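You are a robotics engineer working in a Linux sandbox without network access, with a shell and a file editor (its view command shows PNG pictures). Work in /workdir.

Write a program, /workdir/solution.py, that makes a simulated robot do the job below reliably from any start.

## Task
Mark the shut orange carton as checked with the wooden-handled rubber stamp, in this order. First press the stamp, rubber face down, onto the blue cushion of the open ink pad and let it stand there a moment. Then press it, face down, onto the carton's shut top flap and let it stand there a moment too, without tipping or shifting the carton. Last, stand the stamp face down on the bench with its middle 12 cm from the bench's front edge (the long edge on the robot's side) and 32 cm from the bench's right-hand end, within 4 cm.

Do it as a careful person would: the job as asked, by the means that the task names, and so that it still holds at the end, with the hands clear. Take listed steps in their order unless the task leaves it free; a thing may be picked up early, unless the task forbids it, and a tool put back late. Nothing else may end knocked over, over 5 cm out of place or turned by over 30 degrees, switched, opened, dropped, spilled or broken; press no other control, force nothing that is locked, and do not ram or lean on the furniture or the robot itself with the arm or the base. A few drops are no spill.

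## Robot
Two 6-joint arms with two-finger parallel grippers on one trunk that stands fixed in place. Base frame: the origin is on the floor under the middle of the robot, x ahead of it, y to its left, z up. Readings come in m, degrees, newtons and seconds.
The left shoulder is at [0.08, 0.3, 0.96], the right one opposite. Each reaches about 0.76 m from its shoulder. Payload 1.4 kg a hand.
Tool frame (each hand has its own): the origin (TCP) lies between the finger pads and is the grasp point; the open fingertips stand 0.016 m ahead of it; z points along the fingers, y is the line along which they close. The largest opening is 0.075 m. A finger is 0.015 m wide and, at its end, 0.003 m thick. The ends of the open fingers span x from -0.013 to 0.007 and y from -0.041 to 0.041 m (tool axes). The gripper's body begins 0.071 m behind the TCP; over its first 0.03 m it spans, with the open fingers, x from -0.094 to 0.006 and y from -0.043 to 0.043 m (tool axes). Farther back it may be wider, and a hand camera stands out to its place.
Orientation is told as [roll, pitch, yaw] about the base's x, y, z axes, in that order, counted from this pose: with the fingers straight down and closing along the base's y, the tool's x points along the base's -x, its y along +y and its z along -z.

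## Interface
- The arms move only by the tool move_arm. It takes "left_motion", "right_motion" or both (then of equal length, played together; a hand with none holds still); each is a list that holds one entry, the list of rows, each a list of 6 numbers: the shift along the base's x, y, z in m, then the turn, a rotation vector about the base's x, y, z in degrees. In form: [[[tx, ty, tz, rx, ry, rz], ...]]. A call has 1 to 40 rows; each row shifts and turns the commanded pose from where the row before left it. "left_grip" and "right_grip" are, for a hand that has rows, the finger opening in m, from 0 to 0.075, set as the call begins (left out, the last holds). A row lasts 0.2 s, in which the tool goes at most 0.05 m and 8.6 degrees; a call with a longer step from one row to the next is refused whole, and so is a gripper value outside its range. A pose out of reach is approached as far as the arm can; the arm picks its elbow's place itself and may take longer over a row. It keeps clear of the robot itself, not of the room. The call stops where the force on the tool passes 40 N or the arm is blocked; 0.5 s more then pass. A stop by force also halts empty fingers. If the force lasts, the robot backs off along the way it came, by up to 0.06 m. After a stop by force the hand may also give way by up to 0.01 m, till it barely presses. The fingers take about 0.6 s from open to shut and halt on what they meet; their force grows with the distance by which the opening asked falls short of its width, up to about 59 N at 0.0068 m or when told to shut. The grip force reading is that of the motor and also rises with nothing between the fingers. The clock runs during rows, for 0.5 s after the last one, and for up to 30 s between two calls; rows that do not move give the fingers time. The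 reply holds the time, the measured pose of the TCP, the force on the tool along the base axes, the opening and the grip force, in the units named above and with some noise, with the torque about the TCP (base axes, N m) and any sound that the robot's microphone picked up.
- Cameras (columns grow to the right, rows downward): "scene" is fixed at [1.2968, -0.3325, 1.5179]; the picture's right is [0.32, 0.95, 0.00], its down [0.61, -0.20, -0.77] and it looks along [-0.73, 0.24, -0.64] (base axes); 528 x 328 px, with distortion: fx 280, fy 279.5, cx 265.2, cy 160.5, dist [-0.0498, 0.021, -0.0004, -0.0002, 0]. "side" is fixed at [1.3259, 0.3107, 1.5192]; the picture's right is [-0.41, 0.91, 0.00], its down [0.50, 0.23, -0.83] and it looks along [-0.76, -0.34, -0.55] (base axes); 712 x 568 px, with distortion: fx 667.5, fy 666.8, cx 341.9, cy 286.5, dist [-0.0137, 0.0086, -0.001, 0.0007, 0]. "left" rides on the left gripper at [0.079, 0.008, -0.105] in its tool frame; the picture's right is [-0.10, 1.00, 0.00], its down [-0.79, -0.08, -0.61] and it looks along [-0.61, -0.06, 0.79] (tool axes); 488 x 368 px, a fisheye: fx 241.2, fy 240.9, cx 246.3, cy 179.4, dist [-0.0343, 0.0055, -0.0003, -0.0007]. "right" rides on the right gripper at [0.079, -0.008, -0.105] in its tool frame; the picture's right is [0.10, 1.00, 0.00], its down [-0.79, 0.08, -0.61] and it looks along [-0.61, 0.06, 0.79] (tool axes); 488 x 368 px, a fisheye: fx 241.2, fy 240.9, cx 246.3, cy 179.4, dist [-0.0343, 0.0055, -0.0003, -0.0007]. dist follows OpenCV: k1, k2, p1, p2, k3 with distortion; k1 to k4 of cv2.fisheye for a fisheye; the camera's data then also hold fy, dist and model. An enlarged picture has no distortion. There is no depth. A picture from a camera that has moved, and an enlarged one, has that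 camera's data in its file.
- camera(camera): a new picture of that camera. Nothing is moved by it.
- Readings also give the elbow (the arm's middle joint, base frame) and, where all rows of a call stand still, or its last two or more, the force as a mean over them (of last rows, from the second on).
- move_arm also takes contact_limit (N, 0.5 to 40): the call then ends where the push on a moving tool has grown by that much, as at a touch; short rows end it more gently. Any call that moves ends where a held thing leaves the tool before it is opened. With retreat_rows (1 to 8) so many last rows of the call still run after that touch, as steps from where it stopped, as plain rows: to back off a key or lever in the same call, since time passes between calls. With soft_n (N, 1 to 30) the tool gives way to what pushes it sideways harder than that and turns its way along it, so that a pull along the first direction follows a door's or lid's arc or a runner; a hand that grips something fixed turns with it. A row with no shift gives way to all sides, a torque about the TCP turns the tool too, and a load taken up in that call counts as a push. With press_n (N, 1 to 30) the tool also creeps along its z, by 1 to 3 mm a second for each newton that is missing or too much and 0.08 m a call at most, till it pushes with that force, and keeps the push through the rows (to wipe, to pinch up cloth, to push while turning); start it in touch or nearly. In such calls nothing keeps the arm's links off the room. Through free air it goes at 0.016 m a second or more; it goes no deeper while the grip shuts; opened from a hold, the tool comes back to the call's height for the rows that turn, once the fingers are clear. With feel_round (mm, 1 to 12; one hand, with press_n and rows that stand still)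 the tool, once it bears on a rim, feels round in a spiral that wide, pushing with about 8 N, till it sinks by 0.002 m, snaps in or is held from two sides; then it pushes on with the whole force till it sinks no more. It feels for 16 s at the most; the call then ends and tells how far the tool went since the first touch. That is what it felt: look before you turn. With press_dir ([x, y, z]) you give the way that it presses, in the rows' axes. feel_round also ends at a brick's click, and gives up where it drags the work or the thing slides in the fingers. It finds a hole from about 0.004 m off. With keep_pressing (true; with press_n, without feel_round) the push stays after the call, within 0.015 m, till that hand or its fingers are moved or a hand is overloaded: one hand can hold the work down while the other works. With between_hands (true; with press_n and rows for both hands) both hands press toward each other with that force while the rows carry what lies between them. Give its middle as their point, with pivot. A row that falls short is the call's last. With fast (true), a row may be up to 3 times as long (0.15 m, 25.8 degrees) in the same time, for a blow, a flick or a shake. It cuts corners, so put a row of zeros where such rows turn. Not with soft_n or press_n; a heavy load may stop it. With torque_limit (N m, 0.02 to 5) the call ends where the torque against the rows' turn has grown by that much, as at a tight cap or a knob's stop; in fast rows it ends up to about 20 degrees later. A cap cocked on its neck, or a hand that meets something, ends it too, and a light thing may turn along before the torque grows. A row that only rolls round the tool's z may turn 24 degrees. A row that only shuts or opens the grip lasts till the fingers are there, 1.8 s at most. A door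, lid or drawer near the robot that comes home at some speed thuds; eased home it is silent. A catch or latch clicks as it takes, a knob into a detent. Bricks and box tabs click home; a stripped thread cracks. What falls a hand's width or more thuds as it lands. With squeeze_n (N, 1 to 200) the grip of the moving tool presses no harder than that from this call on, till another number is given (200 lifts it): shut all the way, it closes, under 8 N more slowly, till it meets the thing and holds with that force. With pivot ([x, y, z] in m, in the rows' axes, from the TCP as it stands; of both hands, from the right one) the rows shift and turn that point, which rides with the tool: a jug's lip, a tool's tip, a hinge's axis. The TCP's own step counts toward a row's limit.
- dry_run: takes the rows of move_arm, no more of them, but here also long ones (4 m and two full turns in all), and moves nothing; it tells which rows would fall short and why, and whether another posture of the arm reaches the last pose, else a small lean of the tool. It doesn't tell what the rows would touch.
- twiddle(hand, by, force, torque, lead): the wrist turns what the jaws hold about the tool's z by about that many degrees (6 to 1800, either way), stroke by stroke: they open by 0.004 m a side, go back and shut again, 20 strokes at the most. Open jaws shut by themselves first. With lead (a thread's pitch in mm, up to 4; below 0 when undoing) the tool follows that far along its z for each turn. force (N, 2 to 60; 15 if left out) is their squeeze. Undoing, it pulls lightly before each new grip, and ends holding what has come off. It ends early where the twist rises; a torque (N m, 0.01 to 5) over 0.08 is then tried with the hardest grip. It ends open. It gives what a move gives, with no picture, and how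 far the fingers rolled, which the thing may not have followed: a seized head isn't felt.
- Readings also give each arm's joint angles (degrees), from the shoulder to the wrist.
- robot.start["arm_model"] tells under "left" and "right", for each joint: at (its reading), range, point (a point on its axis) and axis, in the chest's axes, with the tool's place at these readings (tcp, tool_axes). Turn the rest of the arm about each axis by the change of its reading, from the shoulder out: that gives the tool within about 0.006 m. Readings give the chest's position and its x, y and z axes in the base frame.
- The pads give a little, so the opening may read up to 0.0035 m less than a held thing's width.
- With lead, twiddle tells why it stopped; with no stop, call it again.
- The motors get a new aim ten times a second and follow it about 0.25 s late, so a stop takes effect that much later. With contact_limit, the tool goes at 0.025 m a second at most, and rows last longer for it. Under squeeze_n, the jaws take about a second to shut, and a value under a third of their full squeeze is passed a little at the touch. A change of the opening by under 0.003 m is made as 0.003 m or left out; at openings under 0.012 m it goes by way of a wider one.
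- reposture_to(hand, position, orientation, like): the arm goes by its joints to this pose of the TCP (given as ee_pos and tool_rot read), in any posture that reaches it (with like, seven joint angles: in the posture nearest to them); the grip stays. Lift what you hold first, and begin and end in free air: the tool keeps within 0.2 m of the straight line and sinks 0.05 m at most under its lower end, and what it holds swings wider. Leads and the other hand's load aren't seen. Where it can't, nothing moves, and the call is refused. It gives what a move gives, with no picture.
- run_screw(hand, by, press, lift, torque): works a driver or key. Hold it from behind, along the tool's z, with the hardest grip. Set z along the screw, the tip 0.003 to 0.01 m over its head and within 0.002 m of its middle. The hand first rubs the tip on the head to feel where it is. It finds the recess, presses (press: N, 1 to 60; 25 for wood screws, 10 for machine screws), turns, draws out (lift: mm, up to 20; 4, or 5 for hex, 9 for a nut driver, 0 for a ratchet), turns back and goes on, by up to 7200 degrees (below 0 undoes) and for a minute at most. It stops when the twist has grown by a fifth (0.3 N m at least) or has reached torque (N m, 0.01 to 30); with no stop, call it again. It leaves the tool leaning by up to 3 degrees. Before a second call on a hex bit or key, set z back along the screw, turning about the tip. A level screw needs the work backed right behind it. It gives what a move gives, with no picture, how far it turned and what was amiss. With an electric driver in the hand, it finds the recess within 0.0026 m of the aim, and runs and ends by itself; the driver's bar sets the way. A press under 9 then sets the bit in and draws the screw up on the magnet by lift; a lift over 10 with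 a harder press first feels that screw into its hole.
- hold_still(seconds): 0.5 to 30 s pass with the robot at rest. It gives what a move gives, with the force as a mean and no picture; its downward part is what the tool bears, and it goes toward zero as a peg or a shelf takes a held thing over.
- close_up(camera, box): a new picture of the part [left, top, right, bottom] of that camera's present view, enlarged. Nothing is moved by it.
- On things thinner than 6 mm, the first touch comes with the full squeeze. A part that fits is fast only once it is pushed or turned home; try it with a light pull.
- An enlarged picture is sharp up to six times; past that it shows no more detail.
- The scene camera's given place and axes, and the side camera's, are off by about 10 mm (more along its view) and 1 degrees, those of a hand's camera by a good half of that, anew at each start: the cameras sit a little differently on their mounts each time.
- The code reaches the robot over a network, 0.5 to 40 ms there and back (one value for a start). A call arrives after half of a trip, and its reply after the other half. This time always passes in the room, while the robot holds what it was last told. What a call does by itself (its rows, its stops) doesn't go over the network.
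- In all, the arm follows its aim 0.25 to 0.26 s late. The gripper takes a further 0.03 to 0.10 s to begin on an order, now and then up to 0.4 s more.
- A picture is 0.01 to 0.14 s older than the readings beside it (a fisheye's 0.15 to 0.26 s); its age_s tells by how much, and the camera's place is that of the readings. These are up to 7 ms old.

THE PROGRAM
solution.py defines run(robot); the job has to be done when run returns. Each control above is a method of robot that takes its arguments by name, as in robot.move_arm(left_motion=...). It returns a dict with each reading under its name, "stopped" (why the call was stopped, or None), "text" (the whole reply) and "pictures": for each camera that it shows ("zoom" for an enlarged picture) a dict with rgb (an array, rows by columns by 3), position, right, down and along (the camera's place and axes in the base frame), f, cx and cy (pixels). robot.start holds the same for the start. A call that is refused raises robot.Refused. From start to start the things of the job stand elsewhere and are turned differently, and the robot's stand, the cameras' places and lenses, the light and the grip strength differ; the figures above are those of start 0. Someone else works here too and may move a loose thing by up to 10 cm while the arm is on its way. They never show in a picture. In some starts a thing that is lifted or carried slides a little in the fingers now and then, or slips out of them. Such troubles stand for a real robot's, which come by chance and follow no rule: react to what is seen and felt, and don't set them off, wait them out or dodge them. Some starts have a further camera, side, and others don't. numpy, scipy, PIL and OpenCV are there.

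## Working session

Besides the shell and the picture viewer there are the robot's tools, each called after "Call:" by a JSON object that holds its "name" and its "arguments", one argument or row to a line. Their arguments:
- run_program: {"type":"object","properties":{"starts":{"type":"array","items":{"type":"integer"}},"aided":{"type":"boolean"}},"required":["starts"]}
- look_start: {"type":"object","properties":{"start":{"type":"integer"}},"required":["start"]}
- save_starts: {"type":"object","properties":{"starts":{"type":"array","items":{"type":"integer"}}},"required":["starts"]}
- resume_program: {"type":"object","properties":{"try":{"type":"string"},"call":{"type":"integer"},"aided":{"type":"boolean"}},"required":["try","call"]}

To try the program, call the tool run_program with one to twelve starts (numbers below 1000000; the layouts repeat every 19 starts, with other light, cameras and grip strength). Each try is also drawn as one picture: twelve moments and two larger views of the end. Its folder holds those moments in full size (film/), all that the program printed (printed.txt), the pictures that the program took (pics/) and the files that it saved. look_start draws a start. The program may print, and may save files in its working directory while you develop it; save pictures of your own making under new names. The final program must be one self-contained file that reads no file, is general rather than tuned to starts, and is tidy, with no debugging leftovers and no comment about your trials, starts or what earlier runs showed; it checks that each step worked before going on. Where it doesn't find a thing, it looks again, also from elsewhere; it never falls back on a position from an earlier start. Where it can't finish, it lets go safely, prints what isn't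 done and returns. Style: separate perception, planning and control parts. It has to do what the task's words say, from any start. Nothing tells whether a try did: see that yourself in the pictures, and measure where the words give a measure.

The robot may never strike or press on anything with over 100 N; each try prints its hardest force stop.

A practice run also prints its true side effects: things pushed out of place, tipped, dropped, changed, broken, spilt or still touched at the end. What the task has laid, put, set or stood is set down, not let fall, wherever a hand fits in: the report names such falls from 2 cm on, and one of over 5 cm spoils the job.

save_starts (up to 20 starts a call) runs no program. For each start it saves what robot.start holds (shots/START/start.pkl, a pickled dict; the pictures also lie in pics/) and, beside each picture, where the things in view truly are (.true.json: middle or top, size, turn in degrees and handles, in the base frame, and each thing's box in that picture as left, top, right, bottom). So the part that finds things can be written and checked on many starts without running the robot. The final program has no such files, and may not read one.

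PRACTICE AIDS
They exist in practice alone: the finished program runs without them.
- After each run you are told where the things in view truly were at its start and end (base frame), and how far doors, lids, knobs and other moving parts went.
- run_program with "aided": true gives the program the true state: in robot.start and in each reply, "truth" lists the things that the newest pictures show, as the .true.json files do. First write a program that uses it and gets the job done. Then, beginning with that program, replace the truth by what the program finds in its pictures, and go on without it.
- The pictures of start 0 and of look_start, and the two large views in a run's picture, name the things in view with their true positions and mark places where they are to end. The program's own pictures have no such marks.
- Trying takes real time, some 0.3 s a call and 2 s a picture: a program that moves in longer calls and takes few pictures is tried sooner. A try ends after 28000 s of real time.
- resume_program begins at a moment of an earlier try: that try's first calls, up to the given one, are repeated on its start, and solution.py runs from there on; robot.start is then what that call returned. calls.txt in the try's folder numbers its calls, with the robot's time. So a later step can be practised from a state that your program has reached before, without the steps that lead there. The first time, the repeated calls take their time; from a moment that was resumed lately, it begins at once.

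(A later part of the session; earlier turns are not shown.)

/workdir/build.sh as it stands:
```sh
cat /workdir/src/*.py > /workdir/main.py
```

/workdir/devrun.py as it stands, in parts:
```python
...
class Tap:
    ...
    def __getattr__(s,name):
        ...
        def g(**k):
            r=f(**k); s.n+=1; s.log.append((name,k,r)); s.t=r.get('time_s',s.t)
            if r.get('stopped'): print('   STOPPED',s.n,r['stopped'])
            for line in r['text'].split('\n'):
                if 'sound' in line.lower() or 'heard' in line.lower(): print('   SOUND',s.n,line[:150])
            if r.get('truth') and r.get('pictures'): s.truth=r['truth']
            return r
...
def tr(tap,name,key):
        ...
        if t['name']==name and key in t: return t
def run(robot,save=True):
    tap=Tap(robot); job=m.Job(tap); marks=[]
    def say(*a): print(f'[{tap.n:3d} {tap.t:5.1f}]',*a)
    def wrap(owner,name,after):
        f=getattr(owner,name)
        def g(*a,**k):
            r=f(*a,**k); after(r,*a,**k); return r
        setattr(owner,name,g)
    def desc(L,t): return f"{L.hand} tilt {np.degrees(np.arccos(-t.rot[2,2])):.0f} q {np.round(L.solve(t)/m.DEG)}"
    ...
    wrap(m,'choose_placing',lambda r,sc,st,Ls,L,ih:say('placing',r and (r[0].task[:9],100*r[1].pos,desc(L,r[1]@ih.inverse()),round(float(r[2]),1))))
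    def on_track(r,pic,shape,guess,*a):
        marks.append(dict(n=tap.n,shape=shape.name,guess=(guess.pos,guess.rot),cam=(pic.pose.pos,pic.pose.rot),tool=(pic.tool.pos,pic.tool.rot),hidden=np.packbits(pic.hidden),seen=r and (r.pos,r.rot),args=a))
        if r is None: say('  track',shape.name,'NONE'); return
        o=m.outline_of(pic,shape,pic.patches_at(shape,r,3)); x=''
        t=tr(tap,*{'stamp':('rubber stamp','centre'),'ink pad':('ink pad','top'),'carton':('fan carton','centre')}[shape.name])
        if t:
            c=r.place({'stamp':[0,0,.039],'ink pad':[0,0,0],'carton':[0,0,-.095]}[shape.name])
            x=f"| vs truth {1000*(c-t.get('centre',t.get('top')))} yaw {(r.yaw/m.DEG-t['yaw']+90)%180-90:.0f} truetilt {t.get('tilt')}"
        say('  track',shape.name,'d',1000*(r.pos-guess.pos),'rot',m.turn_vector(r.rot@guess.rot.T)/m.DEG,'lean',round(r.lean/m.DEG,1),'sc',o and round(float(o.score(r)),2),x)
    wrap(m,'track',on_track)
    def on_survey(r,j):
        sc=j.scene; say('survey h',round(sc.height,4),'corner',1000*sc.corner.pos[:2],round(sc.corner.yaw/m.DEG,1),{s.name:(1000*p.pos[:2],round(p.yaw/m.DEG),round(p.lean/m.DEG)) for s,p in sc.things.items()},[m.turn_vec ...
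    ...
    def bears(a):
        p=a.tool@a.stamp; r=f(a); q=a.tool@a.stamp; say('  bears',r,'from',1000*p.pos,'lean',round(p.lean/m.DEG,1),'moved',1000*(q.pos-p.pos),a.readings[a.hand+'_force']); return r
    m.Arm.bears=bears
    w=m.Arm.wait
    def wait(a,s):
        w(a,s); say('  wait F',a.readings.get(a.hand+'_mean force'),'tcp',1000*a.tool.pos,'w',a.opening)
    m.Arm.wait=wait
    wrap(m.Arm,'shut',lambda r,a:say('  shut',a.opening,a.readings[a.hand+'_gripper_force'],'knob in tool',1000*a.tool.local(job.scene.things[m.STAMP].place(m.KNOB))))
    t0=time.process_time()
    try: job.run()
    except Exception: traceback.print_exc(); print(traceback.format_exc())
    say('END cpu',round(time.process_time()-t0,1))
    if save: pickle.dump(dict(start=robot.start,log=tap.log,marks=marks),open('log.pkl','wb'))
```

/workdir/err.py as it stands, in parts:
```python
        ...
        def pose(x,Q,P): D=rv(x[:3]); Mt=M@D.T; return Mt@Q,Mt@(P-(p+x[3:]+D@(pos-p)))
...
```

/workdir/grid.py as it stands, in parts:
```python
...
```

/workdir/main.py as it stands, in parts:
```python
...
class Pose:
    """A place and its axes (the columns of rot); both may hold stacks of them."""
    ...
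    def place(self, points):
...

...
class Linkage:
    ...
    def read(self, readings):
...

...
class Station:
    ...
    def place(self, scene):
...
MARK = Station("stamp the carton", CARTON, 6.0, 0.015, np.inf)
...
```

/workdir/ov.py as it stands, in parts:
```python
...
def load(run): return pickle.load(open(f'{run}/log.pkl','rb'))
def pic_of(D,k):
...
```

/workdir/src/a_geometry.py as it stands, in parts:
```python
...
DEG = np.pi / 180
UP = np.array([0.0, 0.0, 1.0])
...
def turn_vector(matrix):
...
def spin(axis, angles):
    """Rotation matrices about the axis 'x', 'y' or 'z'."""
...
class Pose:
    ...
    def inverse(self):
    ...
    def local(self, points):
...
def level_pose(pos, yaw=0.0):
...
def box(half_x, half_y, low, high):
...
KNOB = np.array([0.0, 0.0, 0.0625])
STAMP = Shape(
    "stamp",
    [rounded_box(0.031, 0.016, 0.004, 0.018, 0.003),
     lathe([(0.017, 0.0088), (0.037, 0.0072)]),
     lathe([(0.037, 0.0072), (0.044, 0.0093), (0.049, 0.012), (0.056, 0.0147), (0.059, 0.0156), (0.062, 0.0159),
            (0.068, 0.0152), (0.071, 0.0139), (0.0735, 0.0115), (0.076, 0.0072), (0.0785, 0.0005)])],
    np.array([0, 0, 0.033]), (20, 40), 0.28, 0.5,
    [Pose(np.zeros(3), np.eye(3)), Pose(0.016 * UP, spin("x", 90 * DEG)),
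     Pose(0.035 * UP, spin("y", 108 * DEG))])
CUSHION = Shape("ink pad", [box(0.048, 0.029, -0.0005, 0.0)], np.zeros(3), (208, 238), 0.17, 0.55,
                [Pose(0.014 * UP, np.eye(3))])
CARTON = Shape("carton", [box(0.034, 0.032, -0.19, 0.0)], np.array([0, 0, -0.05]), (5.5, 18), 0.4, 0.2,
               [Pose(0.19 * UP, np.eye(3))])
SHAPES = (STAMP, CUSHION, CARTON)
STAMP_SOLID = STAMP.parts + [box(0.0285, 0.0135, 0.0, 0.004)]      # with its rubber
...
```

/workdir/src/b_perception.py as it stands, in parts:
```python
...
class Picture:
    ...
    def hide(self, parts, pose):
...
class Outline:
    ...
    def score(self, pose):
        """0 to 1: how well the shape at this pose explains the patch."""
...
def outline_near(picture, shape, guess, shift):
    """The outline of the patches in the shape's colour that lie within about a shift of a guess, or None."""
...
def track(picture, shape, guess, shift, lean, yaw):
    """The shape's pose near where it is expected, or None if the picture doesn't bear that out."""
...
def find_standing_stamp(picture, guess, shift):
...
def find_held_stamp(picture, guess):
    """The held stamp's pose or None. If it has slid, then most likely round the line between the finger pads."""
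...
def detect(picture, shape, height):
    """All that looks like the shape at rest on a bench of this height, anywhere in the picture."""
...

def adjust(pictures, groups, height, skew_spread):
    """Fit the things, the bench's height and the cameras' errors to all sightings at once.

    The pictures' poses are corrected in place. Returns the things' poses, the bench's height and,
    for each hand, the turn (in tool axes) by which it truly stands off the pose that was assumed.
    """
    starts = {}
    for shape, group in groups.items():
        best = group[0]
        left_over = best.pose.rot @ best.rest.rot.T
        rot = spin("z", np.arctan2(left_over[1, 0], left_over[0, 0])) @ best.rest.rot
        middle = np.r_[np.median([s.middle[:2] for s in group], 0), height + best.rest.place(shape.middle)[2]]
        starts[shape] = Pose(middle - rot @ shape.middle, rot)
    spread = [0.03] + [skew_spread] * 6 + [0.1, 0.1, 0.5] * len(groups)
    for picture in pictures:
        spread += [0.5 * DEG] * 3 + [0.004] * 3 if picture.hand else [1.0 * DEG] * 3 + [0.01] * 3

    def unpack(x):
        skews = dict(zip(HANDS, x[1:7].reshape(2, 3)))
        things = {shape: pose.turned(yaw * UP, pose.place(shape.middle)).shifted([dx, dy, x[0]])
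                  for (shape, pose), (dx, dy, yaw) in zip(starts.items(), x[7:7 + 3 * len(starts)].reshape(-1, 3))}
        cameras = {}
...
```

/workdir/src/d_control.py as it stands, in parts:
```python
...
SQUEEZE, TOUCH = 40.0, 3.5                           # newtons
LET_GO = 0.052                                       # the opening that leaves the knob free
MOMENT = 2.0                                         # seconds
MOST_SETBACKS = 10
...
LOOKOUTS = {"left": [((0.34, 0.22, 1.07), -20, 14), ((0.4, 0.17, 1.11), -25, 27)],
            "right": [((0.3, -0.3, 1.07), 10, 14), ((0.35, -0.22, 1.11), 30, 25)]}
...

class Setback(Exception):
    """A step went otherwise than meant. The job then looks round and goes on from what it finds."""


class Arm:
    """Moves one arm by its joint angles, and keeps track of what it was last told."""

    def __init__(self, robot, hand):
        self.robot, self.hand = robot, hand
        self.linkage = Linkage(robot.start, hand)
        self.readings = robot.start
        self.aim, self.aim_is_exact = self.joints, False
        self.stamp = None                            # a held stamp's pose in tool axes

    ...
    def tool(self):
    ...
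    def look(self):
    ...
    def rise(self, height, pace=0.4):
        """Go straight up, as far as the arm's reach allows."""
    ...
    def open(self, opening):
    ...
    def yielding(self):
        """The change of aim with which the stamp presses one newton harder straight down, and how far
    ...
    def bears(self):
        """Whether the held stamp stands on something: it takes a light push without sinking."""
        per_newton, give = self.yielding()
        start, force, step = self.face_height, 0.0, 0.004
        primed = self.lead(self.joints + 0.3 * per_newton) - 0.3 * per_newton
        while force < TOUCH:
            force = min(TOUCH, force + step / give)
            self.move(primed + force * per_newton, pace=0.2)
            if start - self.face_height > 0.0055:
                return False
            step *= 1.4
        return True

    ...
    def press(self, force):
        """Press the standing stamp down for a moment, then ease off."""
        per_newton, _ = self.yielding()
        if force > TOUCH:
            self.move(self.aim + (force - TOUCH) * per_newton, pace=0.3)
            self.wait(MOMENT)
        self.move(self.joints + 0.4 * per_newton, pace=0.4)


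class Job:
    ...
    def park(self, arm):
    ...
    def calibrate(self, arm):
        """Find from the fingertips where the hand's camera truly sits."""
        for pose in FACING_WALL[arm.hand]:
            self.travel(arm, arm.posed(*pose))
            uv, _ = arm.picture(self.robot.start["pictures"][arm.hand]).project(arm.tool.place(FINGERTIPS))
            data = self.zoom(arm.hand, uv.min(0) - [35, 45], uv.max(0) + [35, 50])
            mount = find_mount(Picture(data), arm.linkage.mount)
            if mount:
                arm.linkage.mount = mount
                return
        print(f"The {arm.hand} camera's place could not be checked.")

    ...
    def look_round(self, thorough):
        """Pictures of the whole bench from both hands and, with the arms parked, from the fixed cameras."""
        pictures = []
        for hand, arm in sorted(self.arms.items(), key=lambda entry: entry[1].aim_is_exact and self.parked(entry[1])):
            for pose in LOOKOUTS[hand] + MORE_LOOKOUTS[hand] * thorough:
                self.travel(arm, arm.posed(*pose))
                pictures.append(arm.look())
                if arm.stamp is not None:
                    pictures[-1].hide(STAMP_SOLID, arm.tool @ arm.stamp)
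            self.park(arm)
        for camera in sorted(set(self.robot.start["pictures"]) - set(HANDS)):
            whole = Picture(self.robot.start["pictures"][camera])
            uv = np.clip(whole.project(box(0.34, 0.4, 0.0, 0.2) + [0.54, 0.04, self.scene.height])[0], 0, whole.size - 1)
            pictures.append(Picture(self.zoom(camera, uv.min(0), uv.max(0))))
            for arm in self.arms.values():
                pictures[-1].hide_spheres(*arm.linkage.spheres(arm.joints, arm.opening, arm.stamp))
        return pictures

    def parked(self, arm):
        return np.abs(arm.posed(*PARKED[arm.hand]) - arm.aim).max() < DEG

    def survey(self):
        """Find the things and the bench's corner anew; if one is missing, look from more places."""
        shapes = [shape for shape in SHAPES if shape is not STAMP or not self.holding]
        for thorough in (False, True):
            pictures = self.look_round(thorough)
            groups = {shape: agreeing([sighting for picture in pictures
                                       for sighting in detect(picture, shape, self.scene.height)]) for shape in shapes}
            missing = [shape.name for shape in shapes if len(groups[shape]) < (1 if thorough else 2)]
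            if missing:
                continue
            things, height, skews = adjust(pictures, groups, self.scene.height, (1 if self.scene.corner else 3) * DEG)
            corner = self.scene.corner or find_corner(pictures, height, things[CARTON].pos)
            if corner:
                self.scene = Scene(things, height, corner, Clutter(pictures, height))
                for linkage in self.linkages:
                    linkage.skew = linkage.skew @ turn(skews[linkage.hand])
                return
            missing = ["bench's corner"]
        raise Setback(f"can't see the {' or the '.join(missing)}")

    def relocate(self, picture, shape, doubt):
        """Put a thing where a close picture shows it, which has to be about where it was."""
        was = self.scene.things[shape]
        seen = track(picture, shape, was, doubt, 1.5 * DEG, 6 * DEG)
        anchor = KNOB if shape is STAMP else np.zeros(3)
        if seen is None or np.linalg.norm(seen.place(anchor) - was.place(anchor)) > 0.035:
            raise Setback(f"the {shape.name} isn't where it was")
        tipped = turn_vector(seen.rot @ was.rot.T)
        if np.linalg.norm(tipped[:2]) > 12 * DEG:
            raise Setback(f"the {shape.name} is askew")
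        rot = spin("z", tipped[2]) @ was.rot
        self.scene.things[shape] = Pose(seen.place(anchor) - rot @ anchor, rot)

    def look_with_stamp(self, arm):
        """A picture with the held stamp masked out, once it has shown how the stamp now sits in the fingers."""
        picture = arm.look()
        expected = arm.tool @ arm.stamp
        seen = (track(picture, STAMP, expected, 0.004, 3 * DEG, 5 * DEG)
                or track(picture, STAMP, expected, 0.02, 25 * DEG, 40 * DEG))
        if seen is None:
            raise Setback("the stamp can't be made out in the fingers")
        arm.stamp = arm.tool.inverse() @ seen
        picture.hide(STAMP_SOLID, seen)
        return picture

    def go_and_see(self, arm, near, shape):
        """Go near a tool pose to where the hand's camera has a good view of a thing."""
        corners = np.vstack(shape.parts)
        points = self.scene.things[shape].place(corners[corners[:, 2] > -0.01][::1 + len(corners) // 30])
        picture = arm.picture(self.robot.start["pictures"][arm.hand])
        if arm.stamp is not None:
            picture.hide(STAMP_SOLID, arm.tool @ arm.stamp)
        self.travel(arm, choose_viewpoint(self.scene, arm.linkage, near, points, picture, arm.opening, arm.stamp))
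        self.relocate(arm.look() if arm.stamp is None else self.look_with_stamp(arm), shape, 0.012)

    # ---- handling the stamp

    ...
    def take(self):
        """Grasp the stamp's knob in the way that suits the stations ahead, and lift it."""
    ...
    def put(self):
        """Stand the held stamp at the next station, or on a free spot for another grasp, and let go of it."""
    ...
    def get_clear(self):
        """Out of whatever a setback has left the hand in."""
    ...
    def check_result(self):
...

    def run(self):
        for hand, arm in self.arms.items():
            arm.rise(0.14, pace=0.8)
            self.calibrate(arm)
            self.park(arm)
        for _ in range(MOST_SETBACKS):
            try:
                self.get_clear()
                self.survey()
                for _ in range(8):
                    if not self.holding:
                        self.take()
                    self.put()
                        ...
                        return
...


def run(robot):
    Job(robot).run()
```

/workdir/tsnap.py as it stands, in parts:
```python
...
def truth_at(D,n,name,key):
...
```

View /workdir/v/a.png

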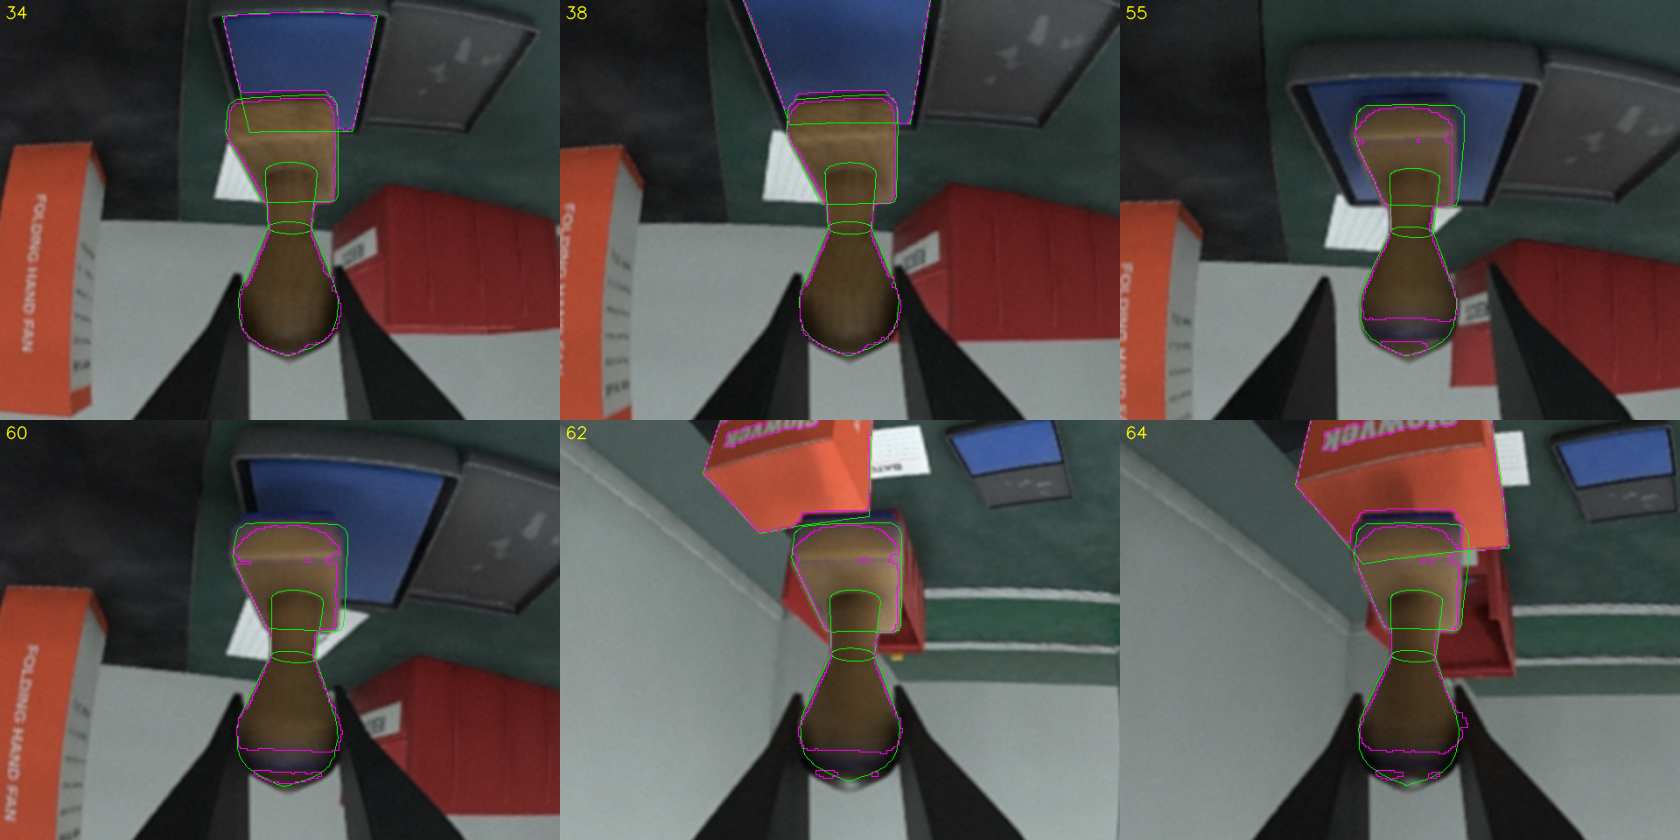

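```bash
cd /workdir; cat > tcush.py <<'E'
import sys,numpy as np,main as m
from ov import load,pic_of
from tsnap import truth_at
np.set_printoptions(precision=1,suppress=True,linewidth=190)
for run in sys.argv[1:]:
    D=load(run)
    for k in D['marks']:
        if k['shape']=='stamp': last=k; continue
        P=pic_of(D,k); g=m.Pose(*k['guess'])
        P0=pic_of(D,last); s=m.find_held_stamp(P0,m.Pose(*last['guess'])); t=truth_at(D,k['n'],'rubber stamp','centre')
        if s is None or t is None: continue
        es=s.place([0,0,.039])-t['centre']; P.hidden=P0.hidden; P.hide(m.STAMP_SOLID,s)
        if k['shape']=='ink pad':
            t=truth_at(D,k['n'],'ink pad','top'); o=''
            if not t: continue
            for hx,hy in ((.048,.029),(.05,.031),(.051,.032),(.052,.033)):
                m.CUSHION.parts=[m.box(hx,hy,-.0005,0)]
                r=m.track(P,m.CUSHION,g,.012,1.5*m.DEG,6*m.DEG)
                o+=' | '+(str(1000*(r.pos-t['top']-es))+' %.2f'%m.outline_near(P,m.CUSHION,r,0).score(r) if r else 'NONE')
            print(run[5:],k['n'],'pad',o)
        else:
            t=truth_at(D,k['n'],'fan carton','centre'); o=''
            for hx,hy in ((.034,.032),(.0345,.0325),(.035,.033)):
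                m.CARTON.parts=[m.box(hx,hy,-.19,0)]
                r=m.track(P,m.CARTON,g,.012,1.5*m.DEG,6*m.DEG)
                o+=' | '+(str(1000*(r.place([0,0,-.095])-t['centre']-es))+' top '+str(1000*(r.pos-t['centre']-[0,0,.095]-es)) if r else 'NONE')
            print(run[5:],k['n'],'carton',o)
E
python tcush.py runs/008_start0 runs/009_start0 runs/010_start15 runs/007_start8 runs/007_start14 2>&1 | tail -30
```

```text
008_start0 34 pad  | [-3.9 12.5 10.7] 1.00 | [-1.2  2.6  2.5] 1.00 | [ 0.2 -2.4 -1.5] 1.00 | [ 1.6 -7.3 -5.6] 1.00
008_start0 38 pad  | [-4.7 16.2  8.9] 1.00 | [-2.6  6.3  1.8] 1.00 | [-1.5  1.5 -1.8] 1.00 | [-0.5 -3.4 -5.3] 1.00
008_start0 62 carton  | [-3.  -0.9  2.5] top [-2.2 -0.1  2.5] | [-0.8 -2.1  0.4] top [ 0.1 -1.4  0.4] | [ 1.4 -3.3 -1.7] top [ 2.5 -2.6 -1.7]
008_start0 64 carton  | [-4.6  0.7  5.5] top [-3.4  1.2  5.5] | [-2.7  0.1  3.9] top [-1.5  0.6  3.9] | [-0.8 -0.6  2.4] top [ 0.5 -0.1  2.4]
Traceback (most recent call last):
  File "/workdir/tcush.py", line 6, in <module>
    D=load(run)
  File "/workdir/ov.py", line 4, in load
    def load(run): return pickle.load(open(f'{run}/log.pkl','rb'))
                                      ~~~~^^^^^^^^^^^^^^^^^^^^^^^
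FileNotFoundError: [Errno 2] No such file or directory: 'runs/009_start0/log.pkl'
```

```bash
cd /workdir; ls runs/*/log.pkl; python tcush.py runs/010_start15 2>&1 | tail -30
```

```text
runs/003_start0/log.pkl
runs/004_start0/log.pkl
runs/005_start1/log.pkl
runs/005_start11/log.pkl
runs/005_start2/log.pkl
runs/005_start4/log.pkl
runs/005_start5/log.pkl
runs/005_start6/log.pkl
runs/007_start11/log.pkl
runs/007_start14/log.pkl
runs/007_start8/log.pkl
runs/008_start0/log.pkl
runs/010_start15/log.pkl
010_start15 35 pad  | [-6.3  6.5  3.6] 1.00 | [-2.2 -0.  -0.3] 1.00 | [-0.1 -3.3 -2.2] 1.00 | [ 1.9 -6.6 -4.2] 1.00
010_start15 37 pad  | [-6.6  5.5  3.1] 1.00 | [-2.5  1.1  0.3] 1.00 | [-0.5 -1.1 -1.1] 1.00 | [ 1.5 -3.3 -2.5] 1.00
010_start15 63 pad  | [-8.   7.5  3.7] 1.00 | [-4.3  0.9 -0.4] 1.00 | [-2.4 -2.3 -2.4] 1.00 | [-0.6 -5.5 -4.4] 1.00
010_start15 65 pad  | [-8.8  5.2  2.3] 1.00 | [-3.4  0.9 -0.5] 1.00 | [-0.7 -1.2 -1.9] 1.00 | [ 1.9 -3.3 -3.3] 1.00
010_start15 91 pad  | [-8.3  6.1  3.5] 1.00 | [-2.8 -0.3 -0.7] 1.00 | [-0.1 -3.4 -2.8] 1.00 | [ 2.6 -6.6 -4.8] 1.00
010_start15 123 pad  | [-9.1  5.2  3.2] 1.00 | [-3.5 -0.9 -0.7] 1.00 | [-0.7 -3.9 -2.7] 1.00 | [ 2.1 -7.  -4.6] 1.00
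010_start15 140 pad  | [-7.9  6.3  3.7] 1.00 | [-2.6  0.  -0.1] 1.00 | [-0.1 -3.1 -1.9] 1.00 | [ 2.5 -6.2 -3.8] 1.00
010_start15 172 pad  | [-8.8  7.5  3.4] 1.00 | [-3.4  0.9 -0.4] 1.00 | [-0.7 -2.3 -2.3] 1.00 | [ 1.9 -5.5 -4.2] 1.00
010_start15 189 pad  | [-11.9   7.6   3.4] 1.00 | [-5.   2.2 -1.1] 1.00 | [-1.4 -0.6 -3.4] 1.00 | [ 2.  -3.3 -5.6] 1.00
```

```bash
cd /workdir; python - <<'E'
s=open('src/a_geometry.py').read()
s=s.replace('box(0.048, 0.029, -0.0005, 0.0)','box(0.0507, 0.0317, -0.0005, 0.0)').replace('box(0.034, 0.032, -0.19, 0.0)','box(0.0345, 0.0325, -0.19, 0.0)')
s=s.replace('''    [Pose(np.zeros(3), np.eye(3)), Pose(0.016 * UP, spin("x", 90 * DEG)),
     Pose(0.035 * UP, spin("y", 108 * DEG))])''','''    [level_pose(0 * UP), level_pose(0.19 * UP), Pose(0.016 * UP, spin("x", 90 * DEG)),
     Pose(0.035 * UP, spin("y", 108 * DEG))])''').replace('[Pose(0.014 * UP, np.eye(3))]','[level_pose(0.014 * UP)]').replace('[Pose(0.19 * UP, np.eye(3))]','[level_pose(0.19 * UP)]')
open('src/a_geometry.py','w').write(s)

s=open('src/d_control.py').read()
s=s.replace('''class Setback(Exception):
    """A step went otherwise than meant. The job then looks round and goes on from what it finds."""
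''','''class Setback(Exception):
    """A step went otherwise than meant. The job then looks round and goes on from what it finds."""


class Moved(Setback):
    """A thing has been found at a new place, so the step is planned anew."""
''')
s=s.replace('''        per_newton, _ = self.yielding()
        if force > TOUCH:
''','''        per_newton, give = self.yielding()
        force = min(force, DEEPEST_AIM / give)
        if force > TOUCH:
''').replace('''MOMENT = 2.0 ''','''DEEPEST_AIM = 0.07                                   # beyond what is pressed; much more counts as a blocked arm
MOMENT = 2.0 ''')
old=s[s.index('        for hand, arm in sorted(self.arms.items(), key'):s.index('            for pose in LOOKOUTS[hand] +')]
s=s.replace(old,'''        for arm in self.arms.values():
            self.park(arm)
        for hand, arm in self.arms.items():
''')
old=s[s.index('    def parked(self'):s.index('    def survey(self')]
s=s.replace(old,'')
old=s[s.index('    def relocate(self'):s.index('    def go_and_see')]
new='''    def relocate(self, picture, shape, doubt):
        """Put a thing where a close picture shows it, which has to be about where it was."""
        was = self.scene.things[shape]
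        if shape is STAMP:
            seen, anchor = find_standing_stamp(picture, was, doubt), KNOB
        else:
            seen, anchor = track(picture, shape, was, doubt, 1.5 * DEG, 6 * DEG), np.zeros(3)
        if seen is None or np.linalg.norm(seen.place(anchor) - was.place(anchor)) > 0.035:
            self.look_nearby(picture, shape)
        tipped = turn_vector(seen.rot @ was.rot.T)
        if np.linalg.norm(tipped[:2]) > 12 * DEG:
            raise Setback(f"the {shape.name} is askew")
        rot = spin("z", tipped[2]) @ was.rot
        self.scene.things[shape] = Pose(seen.place(anchor) - rot @ anchor, rot)

    def look_nearby(self, picture, shape):
        """Search all of a picture for a thing that isn't where it was. The step ends either way."""
        was = self.scene.things[shape].place(shape.middle)
        found = [sighting for sighting in detect(picture, shape, self.scene.height)
                 if sighting.score > 0.7 and 0.015 < np.linalg.norm(sighting.middle - was) < 0.16]
        if not found:
            raise Setback(f"the {shape.name} isn't where it was")
        self.scene.things[shape] = at_rest([max(found, key=lambda sighting: sighting.score)], self.scene.height)
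        raise Moved(f"the {shape.name} has been moved")

    def look_with_stamp(self, arm):
        """A picture with the held stamp masked out, once it has shown how the stamp now sits in the fingers."""
        picture = arm.look()
        seen = find_held_stamp(picture, arm.tool @ arm.stamp)
        if seen is None:
            raise Setback("the stamp can't be made out in the fingers")
        arm.stamp = arm.tool.inverse() @ seen
        picture.hide(STAMP_SOLID, seen)
        return picture

'''
s=s.replace(old,new)
old=s[s.index('    def run(self):'):s.index('def run(robot)')]
new='''    def prepare(self):
        for arm in self.arms.values():
            if not arm.calibrated:
                arm.rise(0.14, pace=0.8)
                self.calibrate(arm)
                self.park(arm)

    def work(self):
        for _ in range(8):
            if not self.holding:
                self.take()
            self.put()
            if not self.todo:
                self.check_result()
            if not self.todo:
                return
        raise Setback("the stamp keeps missing its place")

    def give_up(self):
        """Leave no stamp in the hand, and no hand near anything."""
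        if self.holding:
            self.busy.lower_and_let_go(self.scene.height)
        self.get_clear()
        for arm in self.arms.values():
            self.park(arm)

    def run(self):
        trouble = None
        for _ in range(MOST_SETBACKS):
            try:
                self.get_clear()
                if not isinstance(trouble, Moved):
                    self.prepare()
                    self.survey()
                self.work()
                print("The carton is stamped, and the stamp stands at its place.")
                return
            except (Setback, self.robot.Refused) as setback:
                trouble = setback
                print(f"Setback: {setback}.")
        print("Not done: " + "; ".join(station.task for station in self.todo) + ".")


'''
s=s.replace(old,new)
s=s.replace('''        self.stamp = None                            # a held''','''        self.calibrated = False
        self.stamp = None                            # a held''')
s=s.replace('''        """Find from the fingertips where the hand's camera truly sits."""
''','''        """Find from the fingertips where the hand's camera truly sits."""
        arm.calibrated = True
''')
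open('src/d_control.py','w').write(s)

s=open('src/b_perception.py').read()
old=s[s.index('    starts = {}\n    for shape, group'):s.index('    spread = [0.03] + [skew_spread]')]
s=s.replace(old,'    starts = {shape: at_rest(group, height) for shape, group in groups.items()}\n')
s=s.replace('''def adjust(pictures''','''def at_rest(group, height):
    """The pose of a thing exactly at rest where these sightings, the best first, put it."""
    best, middle = group[0], group[0].outline.shape.middle
    left_over = best.pose.rot @ best.rest.rot.T
    rot = spin("z", np.arctan2(left_over[1, 0], left_over[0, 0])) @ best.rest.rot
    place = np.r_[np.median([s.middle[:2] for s in group], 0), height + best.rest.place(middle)[2]]
    return Pose(place - rot @ middle, rot)


def adjust(pictures''')
open('src/b_perception.py','w').write(s)

s=open('devrun.py').read()
old=s[s.index("    def on_track("):s.index("    def on_survey")]
new='''    last=[0]
    def on_snap(r,*a): last[0]=max(last[0],r[1])
    wrap(m,'track_stamp',on_snap)
    def on_track(r,pic,shape,guess,*a):
        marks.append(dict(n=tap.n,shape=shape.name,guess=(guess.pos,guess.rot),cam=(pic.pose.pos,pic.pose.rot),tool=(pic.tool.pos,pic.tool.rot),hidden=np.packbits(pic.hidden),seen=r and (r.pos,r.rot),args=a))
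        sc,last[0]=last[0],0
        if r is None: say('  track',shape.name,'NONE',round(float(sc),2)); return
        if shape is not m.STAMP: o=m.outline_near(pic,shape,r,0); sc=o.score(r) if o else 0
        x=''
        t=tr(tap,*{'stamp':('rubber stamp','centre'),'ink pad':('ink pad','top'),'carton':('fan carton','centre')}[shape.name])
        if t:
            c=r.place({'stamp':[0,0,.039],'ink pad':[0,0,0],'carton':[0,0,-.095]}[shape.name])
            x=f"| vs truth {1000*(c-t.get('centre',t.get('top')))} yaw {(r.yaw/m.DEG-t['yaw']+90)%180-90:.0f} truetilt {t.get('tilt')}"
        if shape is m.STAMP: x+=f" knob {1000*pic.tool.local(r.place(m.KNOB))}"
        say('  track',shape.name,'d',1000*(r.pos-guess.pos),'rot',m.turn_vector(r.rot@guess.rot.T)/m.DEG,'lean',round(r.lean/m.DEG,1),'sc',round(float(sc),2),x)
    wrap(m,'track',on_track)
    wrap(m,'find_held_stamp',lambda r,p,g:on_track(r,p,m.STAMP,g,'held'))
    wrap(m,'find_standing_stamp',lambda r,p,g,s:on_track(r,p,m.STAMP,g,s))
'''
s=s.replace(old,new)
# detail goes to a file, only the essentials are printed
s=s.replace("    def say(*a): print(f'[{tap.n:3d} {tap.t:5.1f}]',*a)","""    out=open('trace.txt','w',buffering=1)
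    def say(*a): print(f'[{tap.n:3d} {tap.t:5.1f}]',*a,file=out)
    def both(*a): say(*a); print(f'[{tap.n}]',*a)
    m.print=both; tap.both=both""").replace("print('   STOPPED',s.n,r['stopped'])","s.both('STOPPED',r['stopped'][:110])").replace("print('   SOUND',s.n,line[:150])","s.both('SOUND',line[:100])").replace("say('END cpu'","both('END t',tap.t,'cpu'").replace("traceback.print_exc(); print(traceback.format_exc())","both(traceback.format_exc())").replace("def run(robot,save=True):","def run(robot,save=True,hook=None):").replace("    t0=time.process_time()","    if hook: hook(job,tap,both)\n    t0=time.process_time()")
open('devrun.py','w').write(s)
E
sh build.sh
cat > solution.py <<'E'
import sys; sys.path.insert(0,'/workdir')
from devrun import run, m
m.MARK.force=12
E
python -c "import main"; python tsurvey.py 2>&1 | tail -8
```

```text
     ink pad [8.8 4.6] -0.9 [(2, 1.0), (3, 1.0), (4, 1.0), (1, 0.72)]
     carton [4.2 4.7] 2.6 [(1, 0.98), (4, 0.92), (0, 0.85), (3, 0.77), (2, 0.53)]
     corner [ 8.2 -6.3  0.6] 0.0
11 h 0.7611 {'left': array([ 1.2,  2.4, -0.2]), 'right': array([ 0.9, -0.9, -2.4])} t [2.9 1.3 1. ]
     stamp [3.4 0.3] 0.8 [(3, 0.99), (1, 0.91), (4, 1.0), (0, 0.83), (2, 0.56)]
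     ink pad [1.7 1. ] 0.1 [(3, 1.0), (4, 1.0), (2, 0.99), (1, 0.86)]
     carton [ 2.1 -0.4] 1.2 [(0, 0.99), (1, 0.98), (3, 0.95), (4, 0.93), (2, 0.63)]
     corner [1.7 5.3 1.1] -0.5
```

Call:
{"name": "run_program", "arguments": {
  "starts": [15,2],
  "aided": true
}}

```text
start 15: the program ran to its end; ended at 187 s after 109 calls; force stops 0; side effects: none; picture: runs/011_start15/film.png
truly, at the start (base frame, m): rubber stamp middle [0.495, 0.258, 0.799], turned -128.0 degrees; ink pad top [0.542, 0.018, 0.774], turned -157.0 degrees; carton flap middle [0.497, -0.16, 0.95], turned to -0.0 degrees (shut 0.0, open 150.0); packing bench top [0.66, 0.0, 0.76], turned -90.0 degrees; fan carton middle [0.5, -0.16, 0.855], turned -90.0 degrees; trim strip middle [0.665, 0.24, 0.801], turned 0.0 degrees; trim strip middle [0.665, 0.415, 0.801], turned 0.0 degrees; finished hand fan middle [0.676, 0.24, 0.783], turned 0.0 degrees; finished hand fan middle [0.676, 0.415, 0.783], turned 0.0 degrees; batch card middle [0.67, -0.17, 0.76], turned -90.0 degrees; ink pad middle [0.556, -0.015, 0.768], turned -157.0 degrees; fan head middle [0.764, 0.24, 0.788], turned to 0.0 degrees (shut 0.0, open 80.0); fan impeller middle [0.765, 0.408, 0.788], turned to 0.0 degrees (shut 0.0, open 360.0); fan head middle [0.764, 0.415, 0.788], turned to 0.0 degrees (shut 0.0, open 80.0); battery cell middle [0.805, 0.345, 0.792], turned -90.0 degrees; battery cell middle [0.832, 0.338, 0.792], turned -90.0 degrees
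truly, at the end (base frame, m): rubber stamp middle [0.434, 0.009, 0.799], turned -168.0 degrees; ink pad top [0.542, 0.018, 0.774], turned -157.0 degrees; carton flap middle [0.497, -0.16, 0.95], turned to -0.0 degrees (shut 0.0, open 150.0); packing bench top [0.66, 0.0, 0.76], turned -90.0 degrees; fan carton middle [0.5, -0.16, 0.855], turned -90.0 degrees
truly, parts that move: carton flap turns from 0 (shut) to 150 (open) degrees: -0 at the start, -0 to -0 on the way, -0 at the end; fan head turns from 0 (shut) to 80 (open) degrees: 0 at the start, 0 to 0 on the way, 0 at the end; fan impeller turns from 0 (shut) to 360 (open) degrees: 0 at the start, 0 to 0 on the way, 0 at the end; fan head turns from 0 (shut) to 80 (open) degrees: 0 at the start, 0 to 0 on the way, 0 at the end; fan head turns from 0 (shut) to 80 (open) degrees: 0 at the start, 0 to 0 on the way, 0 at the end; top pedestal drawer slides from 0 (shut) to 455 (open) mm: 0 at the start, 0 to 0 on the way, 0 at the end
[109] The carton is stamped, and the stamp stands at its place.
[109] END t 187.1 cpu 28.2

start 2: the program ran to its end; ended at 286 s after 156 calls; force stops 0; side effects: none; picture: runs/011_start2/film.png
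truly, at the start (base frame, m): rubber stamp middle [0.449, 0.188, 0.799], turned 124.0 degrees; ink pad top [0.668, 0.036, 0.774], turned 131.0 degrees; carton flap middle [0.497, -0.21, 0.95], turned to -0.0 degrees (shut 0.0, open 150.0); packing bench top [0.66, -0.05, 0.76], turned -90.0 degrees; fan carton middle [0.5, -0.21, 0.855], turned -90.0 degrees; trim strip middle [0.665, 0.365, 0.801], turned 0.0 degrees; trim strip middle [0.665, 0.19, 0.801], turned 0.0 degrees; finished hand fan middle [0.676, 0.365, 0.783], turned 0.0 degrees; finished hand fan middle [0.676, 0.19, 0.783], turned 0.0 degrees; fan impeller middle [0.765, 0.358, 0.788], turned to 0.0 degrees (shut 0.0, open 360.0); fan head middle [0.764, 0.365, 0.788], turned to 0.0 degrees (shut 0.0, open 80.0); fan head middle [0.764, 0.19, 0.788], turned to 0.0 degrees (shut 0.0, open 80.0); ink pad middle [0.641, 0.012, 0.768], turned 131.0 degrees; batch card middle [0.67, -0.22, 0.76], turned -90.0 degrees; battery cell middle [0.805, 0.295, 0.792], turned -90.0 degrees; handle shell middle [0.815, 0.375, 0.766], turned -86.0 degrees
truly, at the end (base frame, m): rubber stamp middle [0.42, -0.033, 0.799], turned 69.0 degrees; ink pad top [0.668, 0.036, 0.774], turned 131.0 degrees; carton flap middle [0.498, -0.21, 0.95], turned to -0.0 degrees (shut 0.0, open 150.0); packing bench top [0.66, -0.05, 0.76], turned -90.0 degrees; fan carton middle [0.5, -0.21, 0.855], turned -90.0 degrees
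truly, parts that move: carton flap turns from 0 (shut) to 150 (open) degrees: -0 at the start, -0 to -0 on the way, -0 at the end; fan impeller turns from 0 (shut) to 360 (open) degrees: 0 at the start, 0 to 0 on the way, 0 at the end; fan head turns from 0 (shut) to 80 (open) degrees: 0 at the start, 0 to 0 on the way, 0 at the end; fan head turns from 0 (shut) to 80 (open) degrees: 0 at the start, 0 to 0 on the way, 0 at the end; fan head turns from 0 (shut) to 80 (open) degrees: 0 at the start, 0 to 0 on the way, 0 at the end; fan impeller turns from 0 (shut) to 360 (open) degrees: 0 at the start, 0 to 0 on the way, 0 at the end; fan impeller turns from 0 (shut) to 360 (open) degrees: 0 at the start, 0 to 0 on the way, 0 at the end
[69] Setback: the left arm can't reach far enough.
/workdir/main.py:915: RuntimeWarning: invalid value encountered in multiply
  for i, cost in enumerate(grasp_costs(scene, linkage, tools) * (present is None))]
[156] The carton is stamped, and the stamp stands at its place.
[156] END t 285.3 cpu 38.0
```

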